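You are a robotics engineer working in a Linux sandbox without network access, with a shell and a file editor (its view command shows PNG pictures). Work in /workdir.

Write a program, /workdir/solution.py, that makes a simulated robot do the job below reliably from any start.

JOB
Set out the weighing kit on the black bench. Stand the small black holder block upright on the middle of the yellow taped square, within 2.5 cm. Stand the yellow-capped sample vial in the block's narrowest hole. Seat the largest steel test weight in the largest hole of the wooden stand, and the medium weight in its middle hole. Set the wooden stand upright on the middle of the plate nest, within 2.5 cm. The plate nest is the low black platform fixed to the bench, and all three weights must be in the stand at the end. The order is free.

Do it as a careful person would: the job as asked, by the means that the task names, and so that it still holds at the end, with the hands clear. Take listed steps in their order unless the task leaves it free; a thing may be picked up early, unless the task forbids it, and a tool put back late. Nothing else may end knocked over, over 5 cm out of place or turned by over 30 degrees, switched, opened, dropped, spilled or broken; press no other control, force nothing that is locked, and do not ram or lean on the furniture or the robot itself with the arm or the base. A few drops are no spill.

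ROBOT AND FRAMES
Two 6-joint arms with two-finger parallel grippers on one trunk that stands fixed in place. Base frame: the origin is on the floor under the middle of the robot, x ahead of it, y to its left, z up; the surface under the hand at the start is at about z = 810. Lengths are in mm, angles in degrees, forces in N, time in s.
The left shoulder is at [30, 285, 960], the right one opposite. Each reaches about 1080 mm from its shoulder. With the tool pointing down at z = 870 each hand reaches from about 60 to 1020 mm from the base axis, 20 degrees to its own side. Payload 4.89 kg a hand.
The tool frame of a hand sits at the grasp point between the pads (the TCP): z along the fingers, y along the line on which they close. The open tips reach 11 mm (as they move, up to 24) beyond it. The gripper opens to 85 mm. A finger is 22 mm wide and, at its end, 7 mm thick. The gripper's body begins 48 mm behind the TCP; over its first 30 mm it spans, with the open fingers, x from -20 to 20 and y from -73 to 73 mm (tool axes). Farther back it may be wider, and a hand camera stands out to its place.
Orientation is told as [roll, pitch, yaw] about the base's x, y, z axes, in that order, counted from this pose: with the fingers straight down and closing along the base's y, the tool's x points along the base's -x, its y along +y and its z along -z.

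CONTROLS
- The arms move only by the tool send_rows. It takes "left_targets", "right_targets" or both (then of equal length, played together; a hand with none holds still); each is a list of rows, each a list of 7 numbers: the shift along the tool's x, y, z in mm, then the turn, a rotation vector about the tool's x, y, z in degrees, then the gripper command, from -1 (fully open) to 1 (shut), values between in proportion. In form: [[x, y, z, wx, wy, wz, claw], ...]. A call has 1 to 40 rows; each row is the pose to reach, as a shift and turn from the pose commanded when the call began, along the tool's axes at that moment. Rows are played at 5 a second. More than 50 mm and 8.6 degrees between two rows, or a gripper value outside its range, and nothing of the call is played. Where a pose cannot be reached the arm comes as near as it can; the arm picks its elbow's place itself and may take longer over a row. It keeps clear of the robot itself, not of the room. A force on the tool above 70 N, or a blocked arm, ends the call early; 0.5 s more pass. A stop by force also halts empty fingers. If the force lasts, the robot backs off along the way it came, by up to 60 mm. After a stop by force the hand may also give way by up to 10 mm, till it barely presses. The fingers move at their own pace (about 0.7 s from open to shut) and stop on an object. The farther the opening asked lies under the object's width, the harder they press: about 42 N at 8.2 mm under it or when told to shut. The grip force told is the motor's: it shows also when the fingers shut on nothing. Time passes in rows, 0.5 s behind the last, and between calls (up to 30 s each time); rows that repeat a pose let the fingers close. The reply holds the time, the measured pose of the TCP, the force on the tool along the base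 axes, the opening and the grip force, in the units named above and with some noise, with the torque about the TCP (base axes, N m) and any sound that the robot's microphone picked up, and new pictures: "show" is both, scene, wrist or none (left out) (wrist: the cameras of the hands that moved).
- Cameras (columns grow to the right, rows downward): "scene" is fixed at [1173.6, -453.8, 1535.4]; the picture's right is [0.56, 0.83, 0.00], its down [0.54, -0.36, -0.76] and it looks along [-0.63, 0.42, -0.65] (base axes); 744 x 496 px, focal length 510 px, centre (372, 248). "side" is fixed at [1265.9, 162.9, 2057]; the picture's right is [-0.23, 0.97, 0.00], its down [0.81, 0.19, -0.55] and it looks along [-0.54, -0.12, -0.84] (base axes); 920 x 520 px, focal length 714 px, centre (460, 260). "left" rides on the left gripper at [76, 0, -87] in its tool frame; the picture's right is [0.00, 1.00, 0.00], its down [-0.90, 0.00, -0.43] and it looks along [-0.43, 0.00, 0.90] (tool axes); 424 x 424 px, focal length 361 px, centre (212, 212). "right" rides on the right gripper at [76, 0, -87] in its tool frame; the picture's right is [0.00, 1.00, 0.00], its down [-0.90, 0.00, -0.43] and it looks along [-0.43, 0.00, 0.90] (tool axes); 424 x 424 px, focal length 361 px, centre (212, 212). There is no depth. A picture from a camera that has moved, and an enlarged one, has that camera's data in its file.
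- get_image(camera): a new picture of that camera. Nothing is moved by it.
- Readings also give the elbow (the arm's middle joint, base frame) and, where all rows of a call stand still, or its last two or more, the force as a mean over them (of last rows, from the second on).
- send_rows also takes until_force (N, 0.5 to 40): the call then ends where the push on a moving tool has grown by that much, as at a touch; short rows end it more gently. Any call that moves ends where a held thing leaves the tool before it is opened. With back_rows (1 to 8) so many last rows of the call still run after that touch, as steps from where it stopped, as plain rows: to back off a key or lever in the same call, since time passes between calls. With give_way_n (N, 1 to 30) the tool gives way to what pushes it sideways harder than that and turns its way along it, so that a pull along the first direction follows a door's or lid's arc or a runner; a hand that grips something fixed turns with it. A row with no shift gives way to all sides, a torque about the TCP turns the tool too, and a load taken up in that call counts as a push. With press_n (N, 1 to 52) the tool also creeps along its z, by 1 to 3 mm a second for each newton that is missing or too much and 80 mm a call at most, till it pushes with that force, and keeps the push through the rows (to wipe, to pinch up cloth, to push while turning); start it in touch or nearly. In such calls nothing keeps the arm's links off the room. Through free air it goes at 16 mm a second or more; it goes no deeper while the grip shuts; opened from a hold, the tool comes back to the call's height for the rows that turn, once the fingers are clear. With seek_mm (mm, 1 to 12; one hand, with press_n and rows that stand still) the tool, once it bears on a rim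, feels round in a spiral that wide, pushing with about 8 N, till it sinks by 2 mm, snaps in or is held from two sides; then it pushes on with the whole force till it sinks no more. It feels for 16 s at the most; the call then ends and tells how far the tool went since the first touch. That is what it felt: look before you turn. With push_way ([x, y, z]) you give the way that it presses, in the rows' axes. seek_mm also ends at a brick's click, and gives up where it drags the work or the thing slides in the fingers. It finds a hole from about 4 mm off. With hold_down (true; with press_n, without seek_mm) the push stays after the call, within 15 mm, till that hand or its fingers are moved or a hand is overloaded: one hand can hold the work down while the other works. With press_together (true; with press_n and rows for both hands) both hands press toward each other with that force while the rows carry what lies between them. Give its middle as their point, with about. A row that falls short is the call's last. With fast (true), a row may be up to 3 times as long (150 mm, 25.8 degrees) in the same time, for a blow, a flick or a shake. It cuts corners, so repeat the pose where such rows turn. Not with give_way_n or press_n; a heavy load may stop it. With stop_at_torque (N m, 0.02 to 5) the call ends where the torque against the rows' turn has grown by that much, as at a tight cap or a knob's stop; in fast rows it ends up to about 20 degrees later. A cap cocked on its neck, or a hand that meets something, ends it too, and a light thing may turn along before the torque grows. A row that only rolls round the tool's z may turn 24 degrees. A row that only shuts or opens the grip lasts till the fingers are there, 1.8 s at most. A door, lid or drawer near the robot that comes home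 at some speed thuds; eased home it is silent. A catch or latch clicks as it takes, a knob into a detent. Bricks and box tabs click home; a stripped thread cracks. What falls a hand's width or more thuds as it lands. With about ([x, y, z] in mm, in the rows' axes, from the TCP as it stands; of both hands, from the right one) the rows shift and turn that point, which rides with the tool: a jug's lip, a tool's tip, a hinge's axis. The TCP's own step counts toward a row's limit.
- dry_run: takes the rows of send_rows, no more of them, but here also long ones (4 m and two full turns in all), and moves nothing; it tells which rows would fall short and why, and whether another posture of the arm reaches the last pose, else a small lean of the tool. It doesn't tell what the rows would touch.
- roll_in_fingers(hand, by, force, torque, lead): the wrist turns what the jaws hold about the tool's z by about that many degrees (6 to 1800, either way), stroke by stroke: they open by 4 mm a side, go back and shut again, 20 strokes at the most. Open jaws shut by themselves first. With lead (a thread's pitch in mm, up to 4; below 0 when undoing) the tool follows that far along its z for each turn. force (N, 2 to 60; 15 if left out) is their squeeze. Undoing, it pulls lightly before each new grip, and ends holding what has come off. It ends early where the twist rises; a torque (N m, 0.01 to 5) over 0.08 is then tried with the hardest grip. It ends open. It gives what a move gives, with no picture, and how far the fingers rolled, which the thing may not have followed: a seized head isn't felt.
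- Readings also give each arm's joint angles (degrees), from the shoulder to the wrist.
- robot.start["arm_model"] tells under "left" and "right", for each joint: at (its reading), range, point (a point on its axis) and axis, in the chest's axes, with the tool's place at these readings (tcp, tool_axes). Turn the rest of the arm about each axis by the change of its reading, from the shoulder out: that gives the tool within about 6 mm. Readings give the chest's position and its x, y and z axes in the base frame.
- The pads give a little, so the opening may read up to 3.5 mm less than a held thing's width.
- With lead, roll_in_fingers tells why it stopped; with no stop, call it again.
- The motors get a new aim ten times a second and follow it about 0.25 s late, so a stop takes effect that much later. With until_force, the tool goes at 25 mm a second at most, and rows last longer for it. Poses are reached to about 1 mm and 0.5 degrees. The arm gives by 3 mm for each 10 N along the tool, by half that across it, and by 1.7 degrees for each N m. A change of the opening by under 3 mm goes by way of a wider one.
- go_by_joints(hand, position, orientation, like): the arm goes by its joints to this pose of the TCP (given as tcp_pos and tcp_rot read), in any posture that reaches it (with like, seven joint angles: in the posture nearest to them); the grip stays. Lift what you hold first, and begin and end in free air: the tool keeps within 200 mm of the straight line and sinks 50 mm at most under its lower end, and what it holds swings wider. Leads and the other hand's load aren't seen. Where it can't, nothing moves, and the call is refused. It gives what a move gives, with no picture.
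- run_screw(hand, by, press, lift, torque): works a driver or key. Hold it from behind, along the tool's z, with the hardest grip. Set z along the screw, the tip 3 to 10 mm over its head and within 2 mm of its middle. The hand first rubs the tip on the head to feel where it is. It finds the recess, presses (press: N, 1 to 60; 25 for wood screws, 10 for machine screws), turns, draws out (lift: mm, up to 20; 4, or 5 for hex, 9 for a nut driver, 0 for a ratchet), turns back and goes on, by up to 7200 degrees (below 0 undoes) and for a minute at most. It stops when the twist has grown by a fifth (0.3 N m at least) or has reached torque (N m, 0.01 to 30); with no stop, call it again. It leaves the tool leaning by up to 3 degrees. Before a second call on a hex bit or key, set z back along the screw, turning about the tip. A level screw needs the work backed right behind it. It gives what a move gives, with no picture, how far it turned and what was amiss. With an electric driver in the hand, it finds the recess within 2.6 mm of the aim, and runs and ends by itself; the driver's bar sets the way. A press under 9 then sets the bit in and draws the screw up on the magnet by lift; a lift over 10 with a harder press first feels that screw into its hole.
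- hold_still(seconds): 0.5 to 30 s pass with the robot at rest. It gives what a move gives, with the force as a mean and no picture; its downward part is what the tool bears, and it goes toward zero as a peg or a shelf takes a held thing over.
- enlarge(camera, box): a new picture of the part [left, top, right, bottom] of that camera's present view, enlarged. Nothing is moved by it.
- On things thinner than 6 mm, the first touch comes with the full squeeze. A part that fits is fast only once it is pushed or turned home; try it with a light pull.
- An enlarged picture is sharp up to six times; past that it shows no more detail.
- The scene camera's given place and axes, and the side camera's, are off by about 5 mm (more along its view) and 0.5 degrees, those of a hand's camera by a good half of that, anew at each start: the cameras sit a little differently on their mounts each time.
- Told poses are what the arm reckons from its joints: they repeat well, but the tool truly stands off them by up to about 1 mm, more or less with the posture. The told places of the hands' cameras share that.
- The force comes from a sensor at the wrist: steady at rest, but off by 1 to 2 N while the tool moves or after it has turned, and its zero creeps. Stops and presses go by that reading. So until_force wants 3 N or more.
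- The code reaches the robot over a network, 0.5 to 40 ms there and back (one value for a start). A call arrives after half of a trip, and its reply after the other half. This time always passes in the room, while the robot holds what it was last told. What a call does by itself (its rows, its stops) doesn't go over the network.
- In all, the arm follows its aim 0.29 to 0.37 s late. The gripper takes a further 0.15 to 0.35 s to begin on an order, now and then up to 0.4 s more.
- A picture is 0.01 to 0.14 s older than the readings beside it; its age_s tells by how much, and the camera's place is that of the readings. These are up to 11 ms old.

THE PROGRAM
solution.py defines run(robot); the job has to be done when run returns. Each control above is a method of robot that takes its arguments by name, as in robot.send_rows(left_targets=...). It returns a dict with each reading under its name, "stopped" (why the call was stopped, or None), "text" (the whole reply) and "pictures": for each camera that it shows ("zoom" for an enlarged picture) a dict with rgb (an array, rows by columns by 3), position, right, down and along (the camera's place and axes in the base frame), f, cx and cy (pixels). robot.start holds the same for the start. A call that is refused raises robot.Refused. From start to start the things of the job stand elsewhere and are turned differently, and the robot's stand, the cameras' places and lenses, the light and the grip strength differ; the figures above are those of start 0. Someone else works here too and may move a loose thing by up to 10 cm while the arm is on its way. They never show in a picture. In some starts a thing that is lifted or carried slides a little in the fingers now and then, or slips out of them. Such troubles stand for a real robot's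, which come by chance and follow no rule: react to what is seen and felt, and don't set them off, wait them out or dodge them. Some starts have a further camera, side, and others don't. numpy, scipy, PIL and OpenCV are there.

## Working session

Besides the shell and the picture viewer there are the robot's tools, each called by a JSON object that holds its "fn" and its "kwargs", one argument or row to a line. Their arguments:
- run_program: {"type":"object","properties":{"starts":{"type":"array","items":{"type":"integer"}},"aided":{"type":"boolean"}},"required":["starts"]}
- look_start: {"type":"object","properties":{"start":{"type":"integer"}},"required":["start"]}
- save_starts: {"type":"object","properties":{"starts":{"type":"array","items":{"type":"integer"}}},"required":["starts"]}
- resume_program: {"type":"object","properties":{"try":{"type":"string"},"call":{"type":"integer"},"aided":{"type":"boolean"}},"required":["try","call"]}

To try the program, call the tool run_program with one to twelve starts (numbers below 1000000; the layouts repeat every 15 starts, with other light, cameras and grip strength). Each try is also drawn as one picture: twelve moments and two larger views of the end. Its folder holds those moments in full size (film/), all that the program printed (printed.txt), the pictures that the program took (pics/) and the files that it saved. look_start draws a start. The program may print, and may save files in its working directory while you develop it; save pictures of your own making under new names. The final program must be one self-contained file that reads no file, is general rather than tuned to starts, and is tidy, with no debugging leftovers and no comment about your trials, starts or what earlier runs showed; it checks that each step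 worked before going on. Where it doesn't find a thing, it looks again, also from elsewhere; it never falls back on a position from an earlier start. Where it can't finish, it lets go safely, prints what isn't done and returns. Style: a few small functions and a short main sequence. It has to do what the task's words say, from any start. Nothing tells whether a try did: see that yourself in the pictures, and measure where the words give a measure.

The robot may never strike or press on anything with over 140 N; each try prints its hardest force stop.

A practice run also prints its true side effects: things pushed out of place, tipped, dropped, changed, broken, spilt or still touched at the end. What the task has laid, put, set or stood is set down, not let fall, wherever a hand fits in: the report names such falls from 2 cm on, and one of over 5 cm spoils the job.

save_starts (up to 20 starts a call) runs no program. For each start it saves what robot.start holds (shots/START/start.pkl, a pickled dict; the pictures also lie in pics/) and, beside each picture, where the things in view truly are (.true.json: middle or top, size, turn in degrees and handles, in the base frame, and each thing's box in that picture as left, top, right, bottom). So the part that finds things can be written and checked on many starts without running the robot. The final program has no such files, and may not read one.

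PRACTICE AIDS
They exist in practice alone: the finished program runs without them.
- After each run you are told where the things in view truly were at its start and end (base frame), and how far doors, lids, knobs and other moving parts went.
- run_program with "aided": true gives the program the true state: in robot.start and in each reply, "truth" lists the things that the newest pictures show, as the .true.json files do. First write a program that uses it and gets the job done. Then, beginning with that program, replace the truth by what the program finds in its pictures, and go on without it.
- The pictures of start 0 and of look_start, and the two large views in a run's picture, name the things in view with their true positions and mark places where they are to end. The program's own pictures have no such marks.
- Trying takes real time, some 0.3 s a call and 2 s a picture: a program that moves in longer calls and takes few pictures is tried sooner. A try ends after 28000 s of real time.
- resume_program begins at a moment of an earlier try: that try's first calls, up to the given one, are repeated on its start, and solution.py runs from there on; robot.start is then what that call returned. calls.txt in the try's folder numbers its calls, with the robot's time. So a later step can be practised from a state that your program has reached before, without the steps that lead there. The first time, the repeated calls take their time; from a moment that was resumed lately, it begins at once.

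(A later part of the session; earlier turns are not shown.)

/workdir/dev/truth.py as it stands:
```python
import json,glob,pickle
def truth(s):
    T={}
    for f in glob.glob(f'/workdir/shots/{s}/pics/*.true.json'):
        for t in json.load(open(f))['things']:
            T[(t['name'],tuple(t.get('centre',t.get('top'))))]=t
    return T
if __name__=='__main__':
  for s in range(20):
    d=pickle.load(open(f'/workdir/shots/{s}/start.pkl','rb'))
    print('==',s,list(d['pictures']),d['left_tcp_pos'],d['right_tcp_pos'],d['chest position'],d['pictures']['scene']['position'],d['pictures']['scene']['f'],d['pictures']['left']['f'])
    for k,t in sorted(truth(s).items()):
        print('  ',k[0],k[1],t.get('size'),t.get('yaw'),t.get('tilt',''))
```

View /workdir/dev/m0.png

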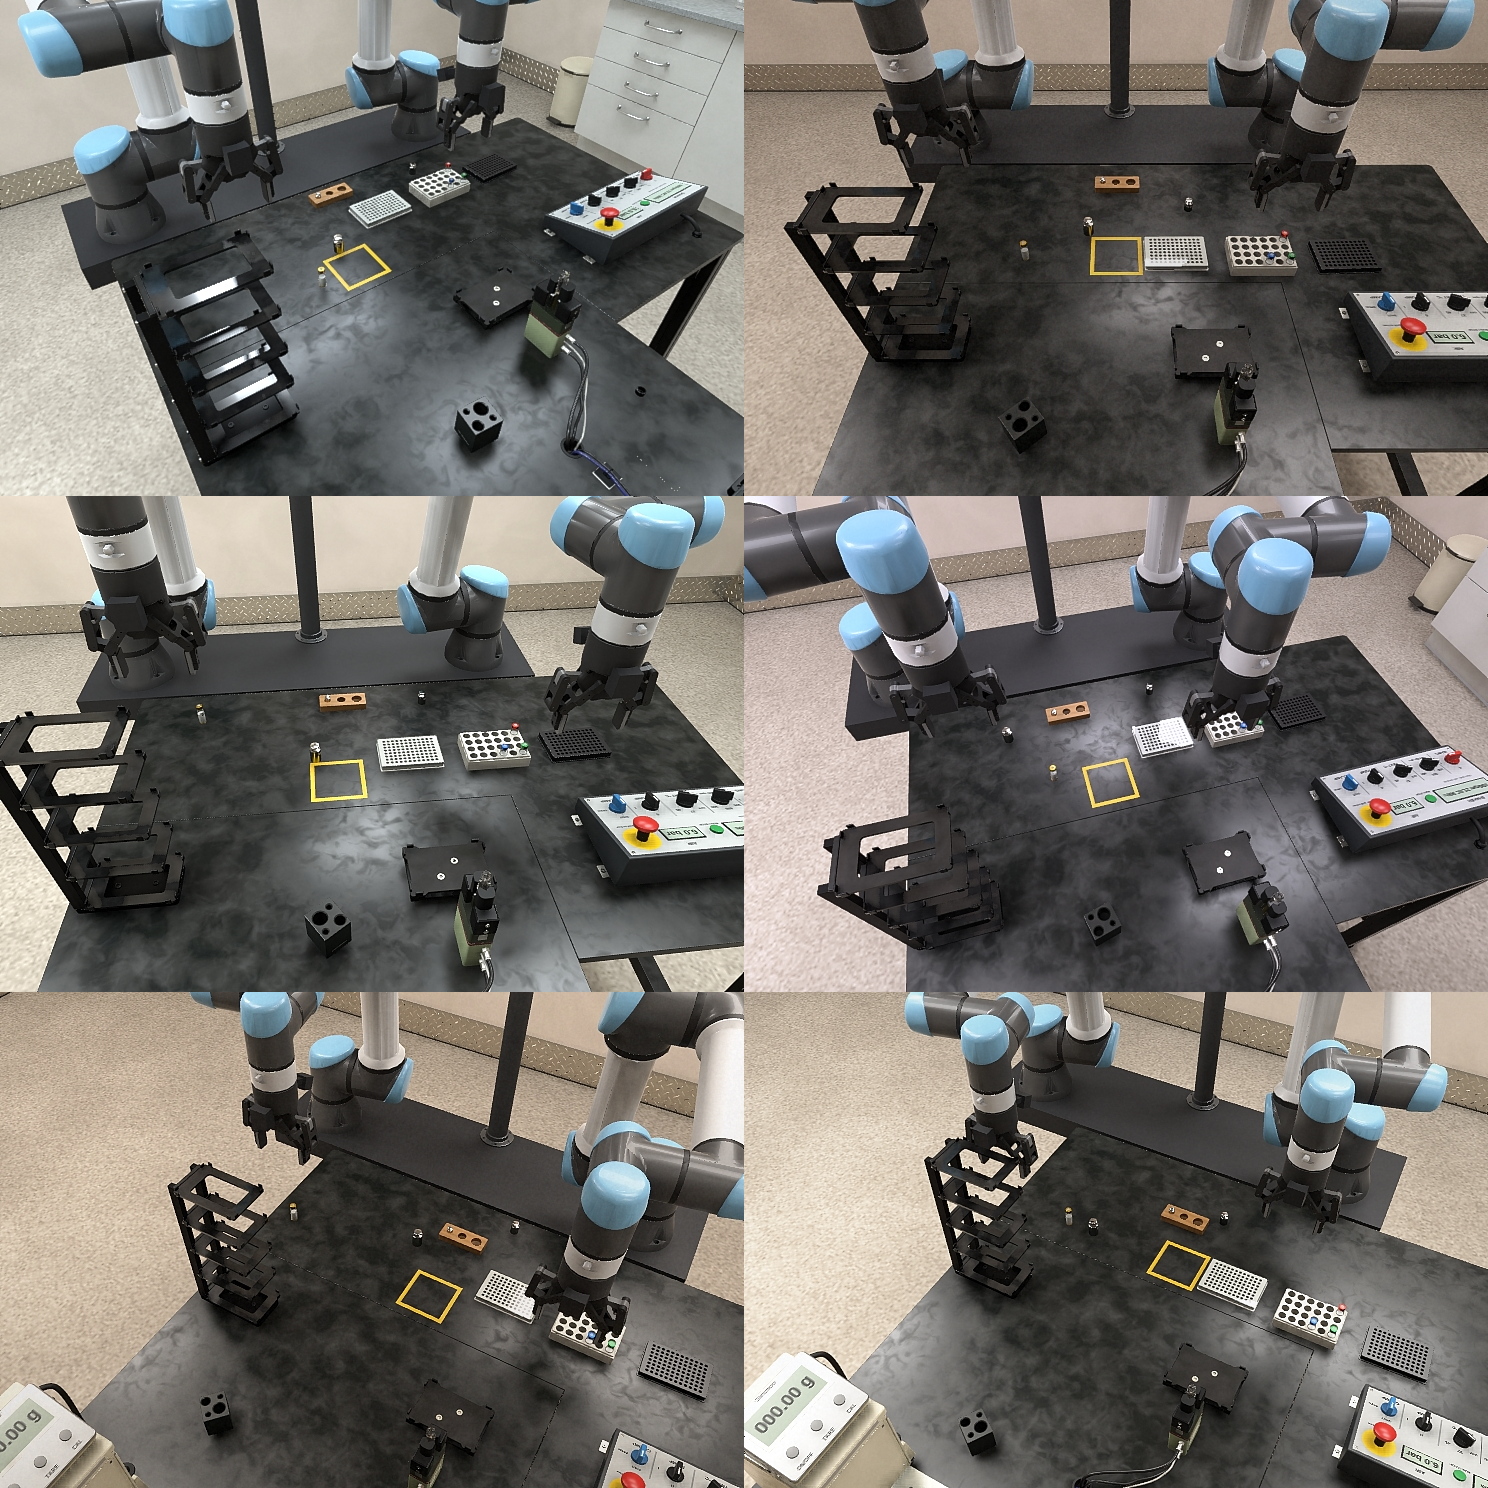

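View /workdir/dev/m1.png

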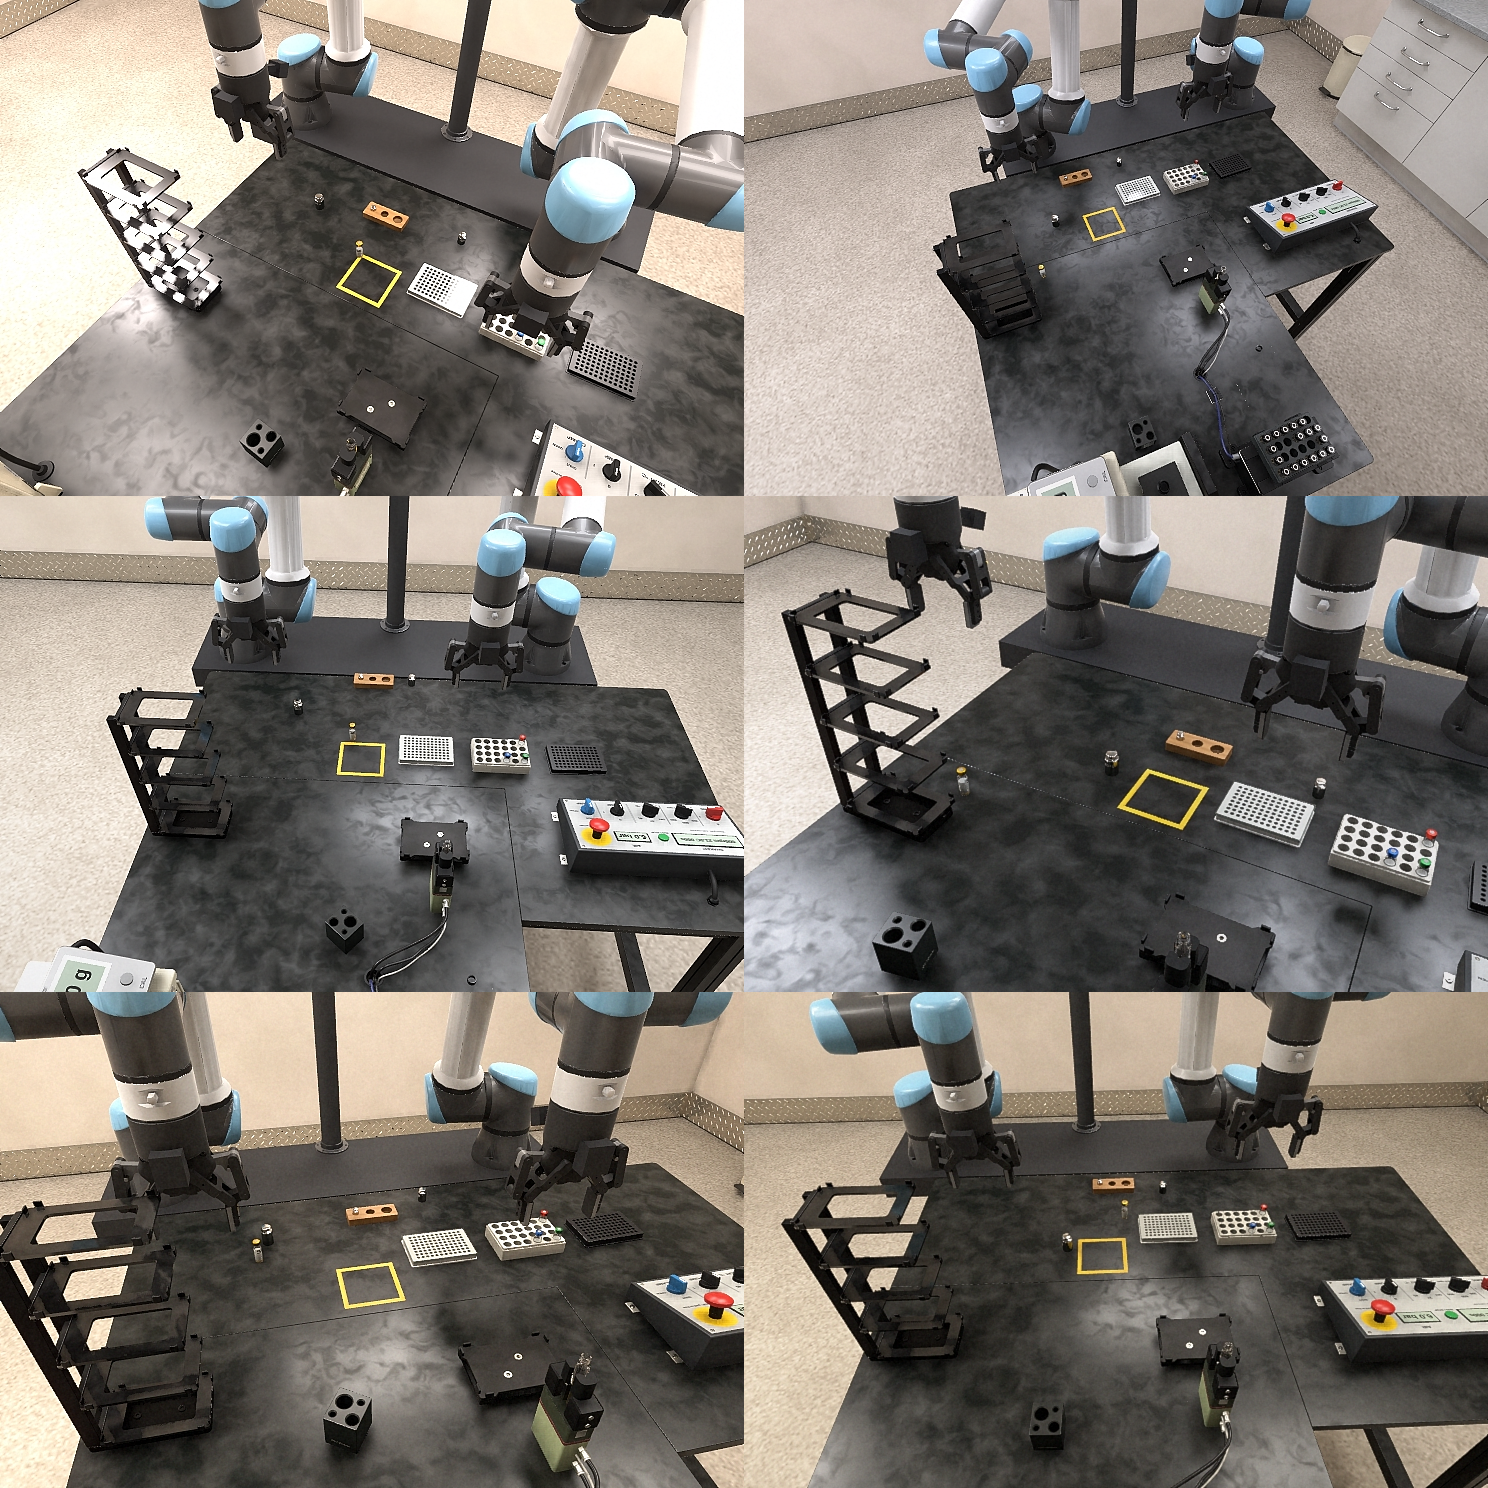

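View /workdir/dev/m2.png

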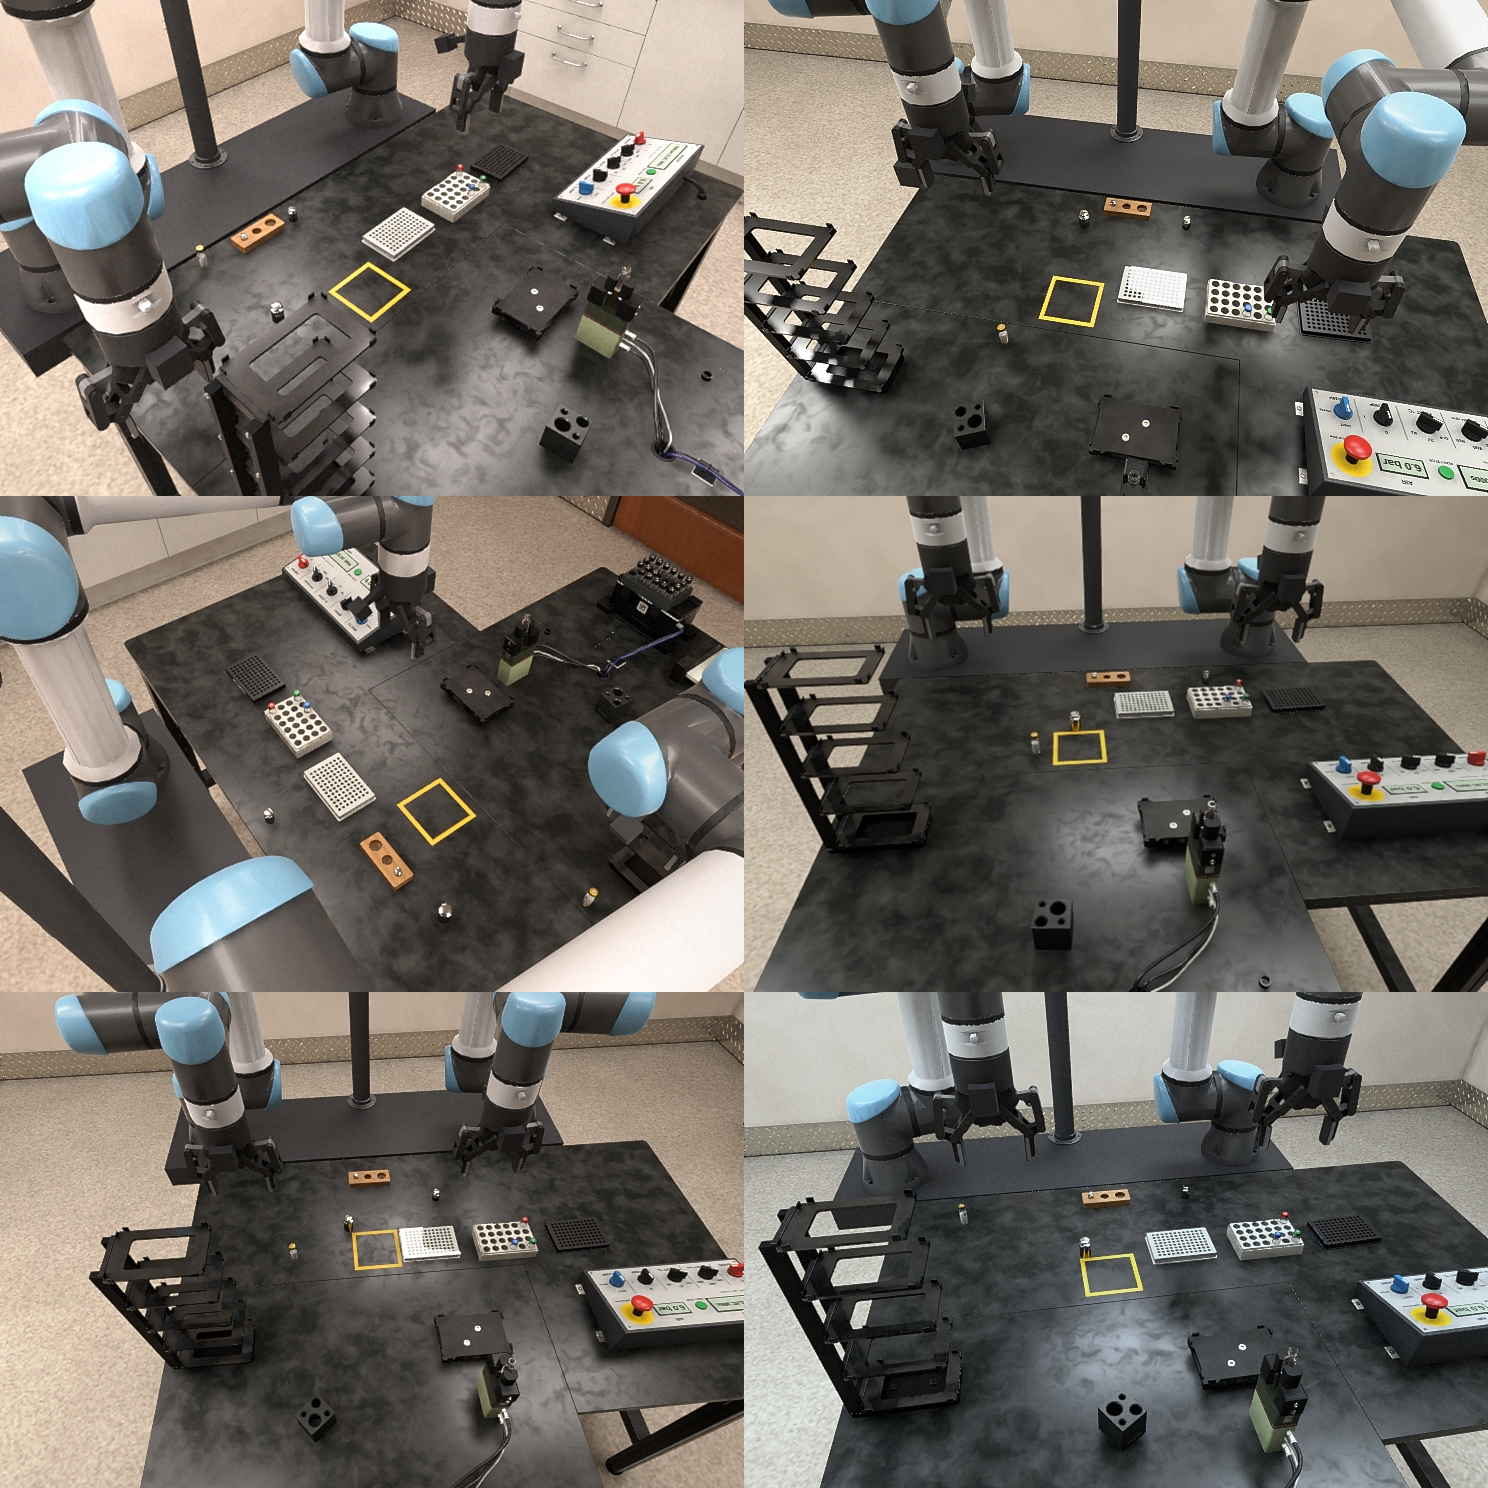

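```bash
cd /workdir; python3 -c "
import cv2,scipy,numpy;print(cv2.__version__,scipy.__version__,numpy.__version__)
import importlib
for m in ['torch','sklearn','matplotlib','mujoco','numba','skimage']:
    print(m, importlib.util.find_spec(m) is not None)
"; which gcc g++
cat > dev/lib0.py <<'E'
import numpy as np, pickle
from scipy.spatial.transform import Rotation as Rot
DOWN = np.diag([-1.0, 1.0, -1.0])
def ori(yaw=0, pitch=0, roll=0):
    return Rot.from_euler('xyz',[roll,pitch,yaw],degrees=True).as_matrix() @ DOWN
class Arm:
    def __init__(s, robot, name):
        s.robot, s.name, s.last, s.claw = robot, name, robot.start, -1.0
    def get(s,k): return np.array(s.last[f'{s.name}_{k}'])
    @property
    def p(s): return s.get('tcp_pos')
    @property
    def R(s): return Rot.from_euler('xyz',s.get('tcp_rot'),degrees=True).as_matrix() @ DOWN
    def send(s, rows, **kw):
        s.last = s.robot.send_rows(**{s.name+'_targets':[[float(v) for v in r] for r in rows]}, **kw)
        if s.last['stopped']: print('stopped', s.name, s.last['stopped'], s.p)
        return s.last
    def move(s, p, R=None, step=40, **kw):
        R = s.R if R is None else R
        d = s.R.T @ (np.array(p)-s.p); w = Rot.from_matrix(s.R.T@R).as_rotvec(degrees=True)
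        n = int(min(40,max(1,np.ceil(np.linalg.norm(d)/step), np.ceil(np.linalg.norm(w)/8))))
        return s.send([[*(d*k/n),*(w*k/n),s.claw] for k in range(1,n+1)], **kw)
    def grip(s, mm):
        s.claw = 1-2*mm/85
        return s.send([[0]*6+[s.claw]]*2)
    def pic(s):
        r = s.robot.get_image(camera=s.name)
        p = dict(r['pictures'][s.name]); p['truth']=r.get('truth'); p['tcp']=s.p; p['R']=s.R; p['arm']=s.name
        return p
E
cat dev/lib0.py > solution.py; cat >> solution.py <<'E'
def run(robot):
    L,R=Arm(robot,'left'),Arm(robot,'right')
    T=robot.start['truth']
    print(type(T), T if not isinstance(T,list) else T[:2])
    th={}
    for t in (T if isinstance(T,list) else T['things']):
        c=t.get('centre',t.get('top'))
        if t['name']=='sample vial' and c[2]>834: continue
        th[t['name']]=np.array(c)
    pics=[]
    L.move([L.p[0],L.p[1],1180]); R.move([R.p[0],R.p[1],1180])
    L.move([350,600,1180])
    r=robot.get_image(camera='right'); print(r.keys(), r['text'])
    for n in ['vial holder block','sample vial','hundred gram test weight','test weight stand','fifty gram test weight','plate nest']:
        c=th[n]
        R.move([c[0],c[1],1150],ori(0))
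        for z in (1050,950,890):
            R.move([c[0],c[1],z],ori(0)); print(n,z,R.p,R.get('tcp_rot'),R.last['time_s'])
            pics.append(R.pic())
        R.move([c[0],c[1],1150],ori(0))
    print(R.last['text'])
    print(robot.dry_run(right_targets=[[-100,0,0,0,0,0,-1],[-400,0,0,0,0,0,-1]]))
    for mm in (60,40,22,15,0):
        R.grip(mm); print(mm,R.get('opening'),R.get('grasp_force'),R.last['time_s']); pics.append(R.pic())
    pickle.dump(pics,open('pics.pkl','wb'))
E
```

```text
4.12.0 1.16.1 2.3.5
torch False
sklearn False
matplotlib False
mujoco True
numba False
skimage Falsewhich: no gcc in (/usr/local/sbin:/usr/local/bin:/usr/sbin:/usr/bin:/sbin:/bin)
which: no g++ in (/usr/local/sbin:/usr/local/bin:/usr/sbin:/usr/bin:/sbin:/bin)
```

{"fn": "run_program", "kwargs": {
  "starts": [0],
  "aided": true
}}

```text
start 0: the program ran to its end; ended at 56 s after 63 calls; force stops 0; side effects: none; picture: runs/002_start0/film.png
truly, at the start (base frame, mm): vial holder block middle [918.0, -108.0, 836.0], turned 175.0 degrees; yellow taped square top [492.0, -60.0, 810.0], turned -90.0 degrees; sample vial middle [503.0, -148.0, 833.0], turned -125.0 degrees; holder block narrow hole top [929.0, -123.0, 835.0], turned 175.0 degrees; hundred gram test weight middle [427.0, -66.0, 829.0], turned 64.0 degrees; 100 gram hole of the stand top [244.0, 50.0, 816.0], turned -90.0 degrees; fifty gram test weight middle [266.0, 254.0, 825.0], turned -52.0 degrees; 50 gram hole of the stand top [244.0, 15.0, 816.0], turned -90.0 degrees; test weight stand middle [244.0, 18.0, 818.0], turned -90.0 degrees; plate nest top [734.0, 104.0, 839.0], turned -90.0 degrees; sample vial middle [400.0, 270.0, 836.0], turned -71.0 degrees; sample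 vial middle [400.0, 310.0, 836.0], turned -102.0 degrees; vial rack middle [370.0, 260.0, 824.0], turned -90.0 degrees; microplate lid middle [357.0, 90.0, 823.0], turned -90.0 degrees; microplate middle [357.0, 90.0, 817.0], turned -90.0 degrees; sample vial middle [340.0, 310.0, 836.0], turned -104.0 degrees
truly, at the end (base frame, mm): vial holder block middle [918.0, -108.0, 836.0], turned 175.0 degrees; yellow taped square top [492.0, -60.0, 810.0], turned -90.0 degrees; sample vial middle [503.0, -148.0, 833.0], turned -125.0 degrees; holder block narrow hole top [929.0, -123.0, 835.0], turned 175.0 degrees; hundred gram test weight middle [427.0, -66.0, 829.0], turned 64.0 degrees; 100 gram hole of the stand top [244.0, 50.0, 816.0], turned -90.0 degrees; fifty gram test weight middle [266.0, 254.0, 825.0], turned -52.0 degrees; 50 gram hole of the stand top [244.0, 15.0, 816.0], turned -90.0 degrees; test weight stand middle [244.0, 18.0, 818.0], turned -90.0 degrees; plate nest top [734.0, 104.0, 839.0], turned -90.0 degrees; glass vial middle [851.0, 113.0, 962.0], turned -60.0 degrees; front clamp jaw middle [830.0, 113.0, 925.0], slid to -1.1 (shut -1.0, open 3.0); rear clamp jaw middle [873.0, 113.0, 925.0], slid to -1.1 (shut -1.0, open 3.0); vial clamp module middle [858.0, 113.0, 875.0], turned -90.0 degrees; air hose middle [964.0, 58.0, 838.0]; clamp sensor lead middle [965.0, 74.0, 821.0]
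truly, parts that move: front clamp jaw slides from -1 (shut) to 3 (open) mm: -1.1 at the start, -1.1 to -1.1 on the way, -1.1 at the end; shaker speed dial turns from -60 (shut) to 60 (open) degrees: -60 at the start, -60 to -60 on the way, -60 at the end; shaker heat dial turns from -60 (shut) to 60 (open) degrees: -60 at the start, -60 to -60 on the way, -60 at the end; mains switch turns from 0 (shut) to 90 (open) degrees: 90 at the start, 90 to 90 on the way, 90 at the end; rear clamp jaw slides from -1 (shut) to 3 (open) mm: -1.1 at the start, -1.1 to -1.1 on the way, -1.1 at the end; emergency stop slides from 0 (shut) to 6 (open) mm: 0 at the start, 0 to 0 on the way, 0 at the end
s the last pose from here)', 'right hand would fall short': 'row 1, 2 (row 1: joint 3 at its end (1 is at the shoulder); short by 98.0 mm and 0.0 degrees; no clear posture reaches the last pose from here)', 'truth': [{'name': 'vial holder block', 'centre': [918.0, -108.0, 836.0], 'size': [46.0, 51.0, 53.0], 'yaw': 175.0, 'tilt': 0, 'foot_top_z': [810.0, 863.0]}, {'name': 'yellow taped square', 'top': [492.0, -60.0, 810.0], 'size': [90.0, 90.0], 'yaw': -90.0}, {'name': 'sample vial', 'centre': [503.0, -148.0, 833.0], 'size': [15.0, 15.0, 46.0], 'yaw': -125.0, 'tilt': 0, 'foot_top_z': [810.0, 856.0]}, {'name': 'holder block narrow hole', 'top': [929.0, -123.0, 835.0], 'size': [16.0, 16.0], 'yaw': 175.0}, {'name': 'hundred gram test weight', 'centre': [427.0, -66.0, 829.0], 'size': [22.0, 22.0, 39.0], 'yaw': 64.0, 'tilt': 0, 'foot_top_z': [810.0, 849.0]}, {'name': '100 gram hole of the stand', 'top': [244.0, 50.0, 816.0], 'size': [24.0, 24.0], 'yaw': -90.0}, {'name': 'fifty gram test weight', 'centre': [266.0, 254.0, 825.0], 'size': [18.0, 18.0, 30.0], 'yaw': -52.0, 'tilt': 0, 'foot_top_z':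 [810.0, 840.0]}, {'name': '50 gram hole of the stand', 'top': [244.0, 15.0, 816.0], 'size': [20.0, 20.0], 'yaw': -90.0}, {'name': 'test weight stand', 'centre': [244.0, 18.0, 818.0], 'size': [104.0, 42.0, 16.0], 'yaw': -90.0, 'tilt': 0, 'foot_top_z': [810.0, 826.0]}, {'name': 'plate nest', 'top': [734.0, 104.0, 839.0], 'size': [129.0, 87.0], 'yaw': -90.0}, {'name': 'glass vial', 'centre': [851.0, 113.0, 962.0], 'size': [15.0, 15.0, 45.0], 'yaw': -60.0, 'tilt': 0, 'foot_top_z': [940.0, 985.0]}, {'name': 'front clamp jaw', 'centre': [830.0, 113.0, 925.0], 'moves': 'slides', 'axis': [-1.0, 0.0, 0.0], 'now': -1.1, 'shut_open': [-1.0, 3.0]}, {'name': 'rear clamp jaw', 'centre': [873.0, 113.0, 925.0], 'moves': 'slides', 'axis': [1.0, 0.0, 0.0], 'now': -1.1, 'shut_open': [-1.0, 3.0]}, {'name': 'vial clamp module', 'centre': [858.0, 113.0, 875.0], 'size': [36.0, 80.0, 130.0], 'yaw': -90.0, 'tilt': 0, 'foot_top_z': [810.0, 939.0]}, {'name': 'air hose', 'centre': [964.0, 58.0, 838.0], 'corners': [[1010.0, -6.0, 798.0], [914.0, 121.0, 857.0], [900.0, 121.0, 856.0], [1009.0, -7.0, 805.0]], 'top_z': 857.0}, {'name': 'clamp sensor lead', 'centre': [965.0, 74.0, 821.0], 'corners': [[1017.0, 7.0, 807.0], [914.0, 121.0, 838.0], [885.0, 117.0, 845.0], [1017.0, 7.0, 797.0]], 'top_z': 845.0}], 'pictures': {}}
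60 60.0 0.1 50.3
40 40.0 0.2 52.0
22 22.0 0.1 53.4
15 15.2 0.0 54.7
0 0.0 32.0 56.3
```

```bash
cd /workdir; ls runs runs/002_start0; cut -c1-400 runs/002_start0/printed.txt | head -90; python3 -c "
import pickle,numpy as np
from PIL import Image
P=pickle.load(open('runs/002_start0/pics.pkl','rb'))
I=[p['rgb'] for p in P]
Image.fromarray(np.vstack([np.hstack(I[i:i+3]) for i in (0,3,6)])).save('dev/a.png')
Image.fromarray(np.vstack([np.hstack(I[i:i+3]) for i in (9,12,15,19)])).save('dev/b.png')
"
```

```text
runs:
002_start0

runs/002_start0:
calls.txt
film
film.png
pics
pics.pkl
printed.txt
solution.py
<class 'list'> [{'name': 'vial holder block', 'centre': [918.0, -108.0, 836.0], 'size': [46.0, 51.0, 53.0], 'yaw': 175.0, 'tilt': 0, 'foot_top_z': [810.0, 863.0]}, {'name': 'yellow taped square', 'top': [492.0, -60.0, 810.0], 'size': [90.0, 90.0], 'yaw': -90.0}]
dict_keys(['stopped', 'text', 'taken', 'truth', 'pictures']) taken
vial holder block 1050 [ 821.2 -152.  1149.7] [ 0.1 -0.4  0. ] 9.2
vial holder block 950 [ 875.4 -127.4 1032.2] [ 0.1 -0.3  0. ] 10.7
stopped right stopped in row 4 (right hand): the arm was blocked; the commanded pose is now the measured one [ 892.2 -119.5  973.7]
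vial holder block 890 [ 892.2 -119.5  973.7] [-0.1  0.1  0. ] 11.9
sample vial 1050 [ 502.7 -147.5 1050.6] [0.  0.1 0. ] 17.0
sample vial 950 [ 502.7 -148.1  949.5] [0.  0.2 0. ] 18.2
sample vial 890 [ 503.  -147.8  890.5] [0. 0. 0.] 19.2
hundred gram test weight 1050 [ 427.   -65.4 1050.4] [ 0.   0.3 -0.1] 23.7
hundred gram test weight 950 [426.7 -66.3 950.6] [ 0.   0.3 -0.1] 24.9
hundred gram test weight 890 [427.4 -65.8 889.6] [-0.3 -0.1  0.5] 26.0
test weight stand 1050 [ 244.6   18.2 1050.2] [ 0.   0.4 -0.1] 31.0
test weight stand 950 [244.5  17.6 950.4] [ 0.1 -0.3  0.3] 32.3
test weight stand 890 [244.1  18.6 889.8] [-0.1 -0.2 -0.1] 33.3
fifty gram test weight 1050 [ 266.3  254.4 1113.6] [ 0.1  0.  -0.1] 38.1
fifty gram test weight 950 [ 266.3  254.2 1113.7] [ 0.1 -0.1 -0.1] 39.0
fifty gram test weight 890 [ 266.3  254.2 1113.7] [ 0.1 -0.1 -0.1] 39.8
plate nest 1050 [ 734.4  103.  1049.4] [-0.1  0.  -0.1] 45.0
plate nest 950 [734.1 103.7 951.1] [-0.1 -0.1 -0.1] 46.2
plate nest 890 [733.5 104.7 890.2] [-0.1 -0.1 -0.1] 47.3
time_s: 48.9
left_tcp_pos: [350.8, 600.3, 1180.1]
left_tcp_rot: [0.0, 0.1, 0.0]
left_wrist_force: [0.3, 0.7, 0.7]
left_ft_torque: [-0.1, 0.04, 0.0]
left_opening: 85.2
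left_grasp_force: 0.0
left_joint angles: [-54.8, -23.6, 0.0, 102.9, 79.2, 90.1, -54.8]
left_elbow: [-32.0, 277.0, 1348.8]
right_tcp_pos: [734.0, 103.3, 1062.1]
right_tcp_rot: [0.1, -0.4, -0.1]
right_wrist_force: [0.1, -0.2, -0.2]
right_ft_torque: [0.03, 0.02, 0.01]
right_opening: 85.2
right_grasp_force: 0.2
right_joint angles: [28.8, 64.6, 0.0, 1.2, 66.1, 90.1, 28.9]
right_elbow: [392.9, -228.9, 1141.9]
right hand out of reach, approached as far as the arm can: row 5 (row 5: joint 3 at its end (1 is at the shoulder); short by 13.0 mm and 0.0 degrees)
right joints allow a turn about the tool's z of: [140.0, -200.0]
chest position: [0.1, 0.3, 960.0]
chest axes: [[1.0, 0.0, -0.0001], [0.0, 1.0, -0.0001], [0.0001, 0.0001, 1.0]]
stops so far: 1
{'stopped': None, 'text': 'right hand would fall short: row 1, 2 (row 1: joint 3 at its end (1 is at the shoulder); short by 98.0 mm and 0.0 degrees; no clear posture reaches the last pose from here)', 'right hand would fall short': 'row 1, 2 (row 1: joint 3 at its end (1 is at the shoulder); short by 98.0 mm and 0.0 degrees; no clear posture reaches the last pose from here)', 'truth': [{'name': '
60 60.0 0.1 50.3
40 40.0 0.2 52.0
22 22.0 0.1 53.4
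15 15.2 0.0 54.7
0 0.0 32.0 56.3
```

View /workdir/dev/a.png

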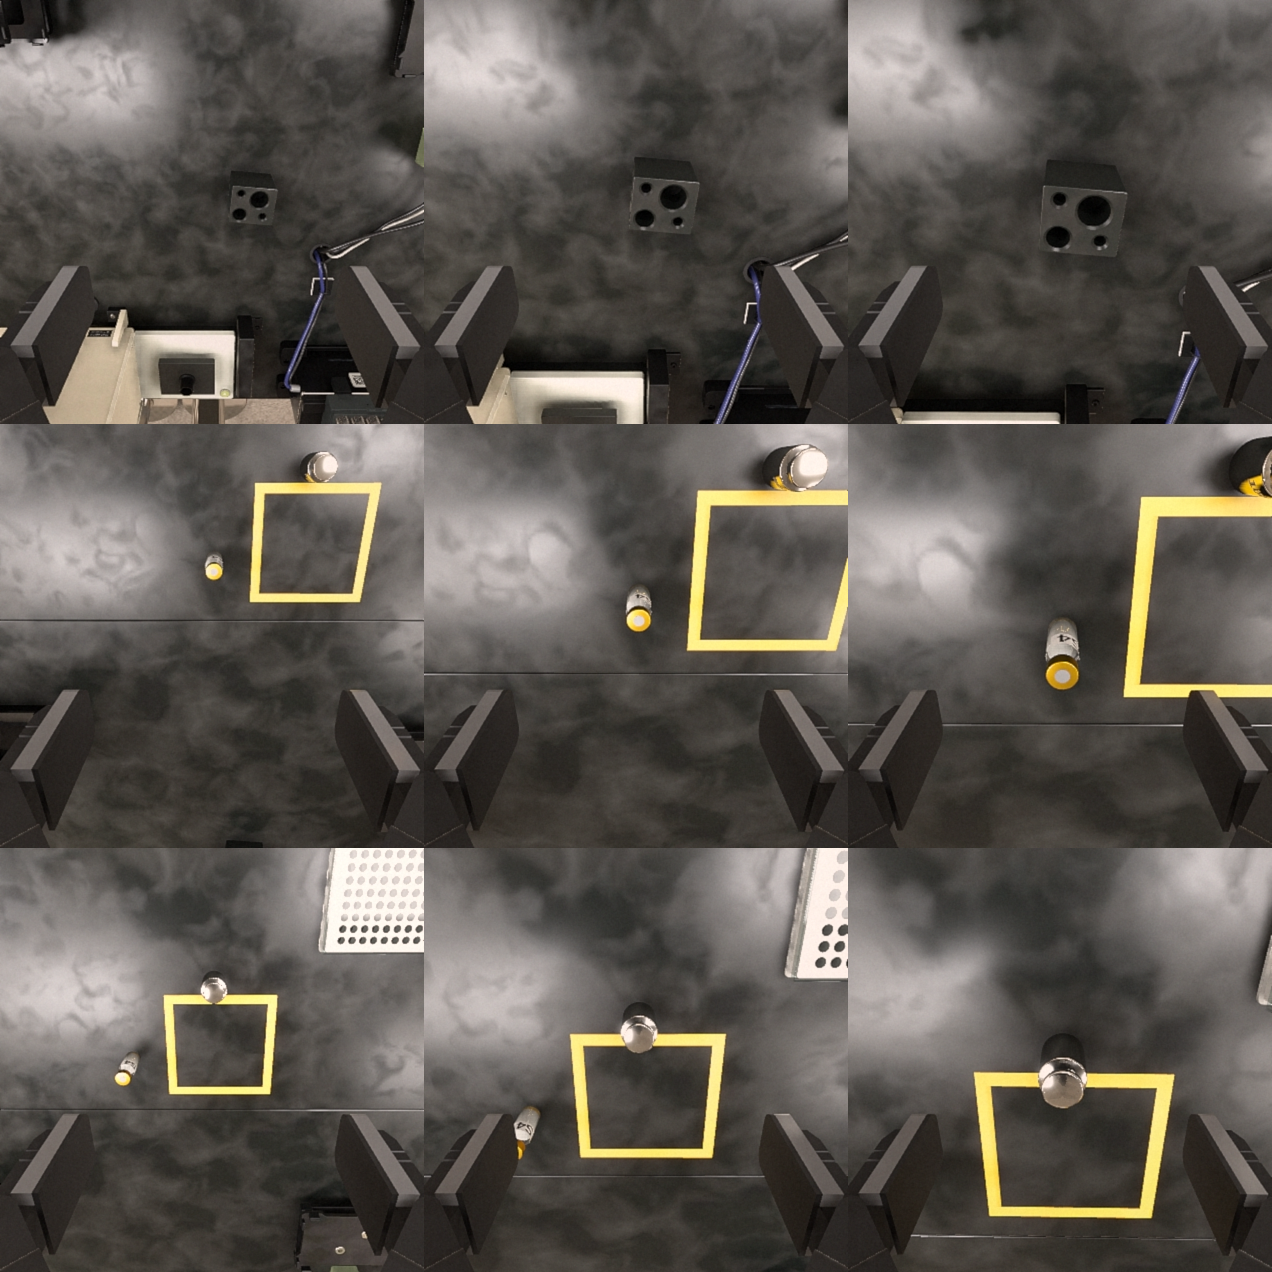

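View /workdir/dev/b.png

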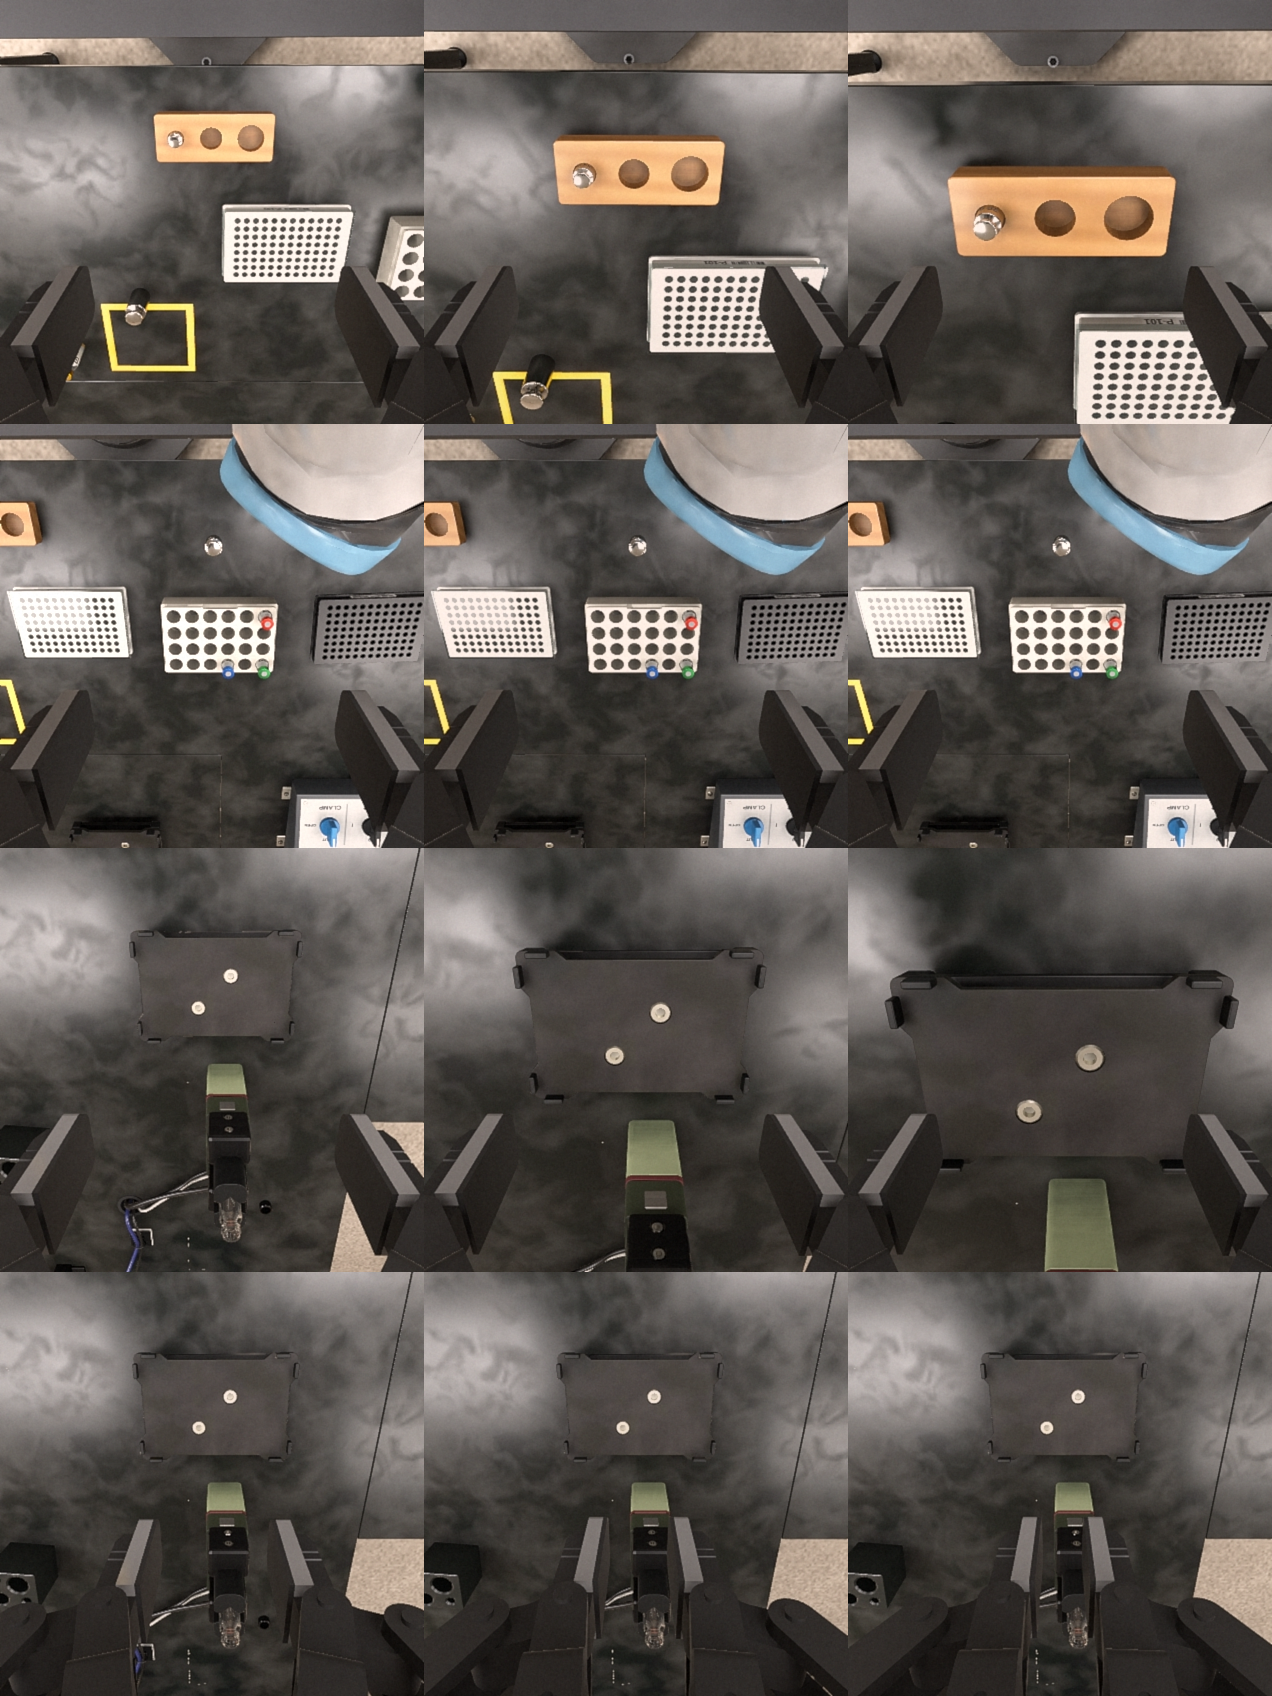

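```bash
cd /workdir; head -16 runs/002_start0/calls.txt | cut -c1-250; ls runs/002_start0/film; cat > dev/boxes.py <<'E'
import pickle,numpy as np,cv2,itertools,sys
from truth import truth
def proj(c,P):
    d=np.array(P,float)-c['position']; z=d@c['along']
    return np.stack([c['cx']+c['f']*(d@c['right'])/z,c['cy']+c['f']*(d@c['down'])/z],-1)
def ray(c,u,v):
    d=c['along']+c['right']*(u-c['cx'])/c['f']+c['down']*(v-c['cy'])/c['f']; return d/np.linalg.norm(d)
def cam(s,n='scene'):
    c=dict(pickle.load(open(f'/workdir/shots/{s}/start.pkl','rb'))['pictures'][n])
    sq=[k[1] for k in truth(s) if k[0].startswith('yellow')][0]
    c['position']=c['position']-[sq[0],sq[1],0]; return c
def tri(obs):
    A=np.zeros((3,3));b=np.zeros(3)
    for s,u,v in obs:
        c=cam(s);d=ray(c,u,v);M=np.eye(3)-np.outer(d,d);A+=M;b+=M@c['position']
    return np.linalg.solve(A,b).round()
if __name__=='__main__':
    print('hotel top near-robot/left',tri([(0,246,232),(1,922-744,184),(9,920-744,600-496),(17,914-744,1193-992)]))
    print('hotel top far/left',tri([(0,272,260),(1,912-744,217),(9,876-744,628-496),(17,900-744,1230-992)]))
    print('hotel top far/right',tri([(1,786-744,222),(9,784-744,612-496),(17,762-744,1243-992)]))
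    print('hotel foot far/left',tri([(0,298,412),(1,968-744,358),(9,920-744,840-496),(17,958-744,1405-992)]))
    print('hotel foot far/right',tri([(0,205,463),(1,877-744,360),(9,845-744,810-496),(17,853-744,1415-992)]))
    print('panel corners',tri([(0,546,213),(8,560,799-496),(12,556,210)]), tri([(0,657,169),(12,645,135)]),tri([(0,707,186),(12,700,152)]))
E
cd dev; python3 boxes.py; python3 -c "
import pickle,numpy as np
from PIL import Image
ims=[pickle.load(open(f'../shots/{s}/start.pkl','rb'))['pictures']['side'] for s in range(20)]
for s,i in enumerate(ims): print(s,i['position'],i['along'],i['f'],i['rgb'].shape)
"
```

```text
1 1.5 s send_rows
2 2.7 s send_rows
3 5.7 s send_rows
4 5.7 s get_image
5 8.3 s send_rows
6 9.2 s send_rows
7 9.2 s get_image
8 10.7 s send_rows
9 10.8 s get_image
10 11.9 s send_rows
11 12.0 s get_image
12 12.8 s send_rows
13 15.8 s send_rows
14 17.0 s send_rows
15 17.0 s get_image
16 18.2 s send_rows
00_0s.png
01_6s.png
02_11s.png
03_16s.png
04_21s.png
05_28s.png
06_33s.png
07_39s.png
08_45s.png
09_50s.png
10_56s.png
11_56s.png
hotel top near-robot/left [ 181. -255. 1148.]
hotel top far/left [ 252. -254. 1148.]
hotel top far/right [ 230. -424. 1125.]
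hotel foot far/left [ 254. -253.  829.]
hotel foot far/right [ 252. -402.  824.]
panel corners [147. 408. 862.] [158. 819. 839.] [295. 773. 877.]
0 [1265.9  162.9 2057. ] [-0.5352 -0.1245 -0.8355] 714.3 (520, 920, 3)
1 [1373.8  357.3 2328.2] [-0.5213 -0.2287 -0.8222] 714.3 (520, 920, 3)
2 [1841.5   -2.5 1992.4] [-0.7892  0.0672 -0.6105] 714.3 (520, 920, 3)
3 [ -17.9  682.2 1428. ] [ 0.453  -0.7254 -0.5183] 690.3 (520, 920, 3)
4 [ 194.4 -707.7 2064.3] [ 0.2034  0.5509 -0.8094] 714.3 (520, 920, 3)
5 [1987.3  180.6 1953.5] [-0.7975 -0.0284 -0.6027] 714.3 (520, 920, 3)
6 [1161.  -539.8 1853.3] [-0.4987  0.4775 -0.7234] 714.3 (520, 920, 3)
7 [ 940.7  543.5 1506.2] [-0.3444 -0.7836 -0.517 ] 625.2 (520, 920, 3)
8 [ 922.3 -969.1 1833.1] [-0.2847  0.7085 -0.6457] 714.3 (520, 920, 3)
9 [ 571.8 -821.4 1488.2] [ 0.01    0.8166 -0.5771] 714.3 (520, 920, 3)
10 [ 144.2 1050.1 1595.9] [ 0.1672 -0.8327 -0.528 ] 714.3 (520, 920, 3)
11 [ 497.4  806.9 1565.6] [ 0.0658 -0.7774 -0.6256] 714.3 (520, 920, 3)
12 [ 360.2  642.4 1482.5] [ 0.0626 -0.7938 -0.6049] 623.2 (520, 920, 3)
13 [1561.9 -227.3 2155. ] [-0.6483  0.2191 -0.7292] 714.3 (520, 920, 3)
14 [ 905.9  328.4 1804.4] [-0.4063 -0.3448 -0.8462] 571.3 (520, 920, 3)
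15 [1078.  -695.9 1941.6] [-0.383   0.5528 -0.74  ] 714.3 (520, 920, 3)
16 [1558.7  312.8 2202.4] [-0.6212 -0.2257 -0.7504] 714.3 (520, 920, 3)
17 [1047.6  519.7 1493.1] [-0.5979 -0.5295 -0.6018] 591.4 (520, 920, 3)
18 [1268.6  518.  2303.4] [-0.5108 -0.285  -0.8111] 714.3 (520, 920, 3)
19 [ 446.5 -828.9 1497.9] [ 0.0697  0.8212 -0.5664] 680.9 (520, 920, 3)
```

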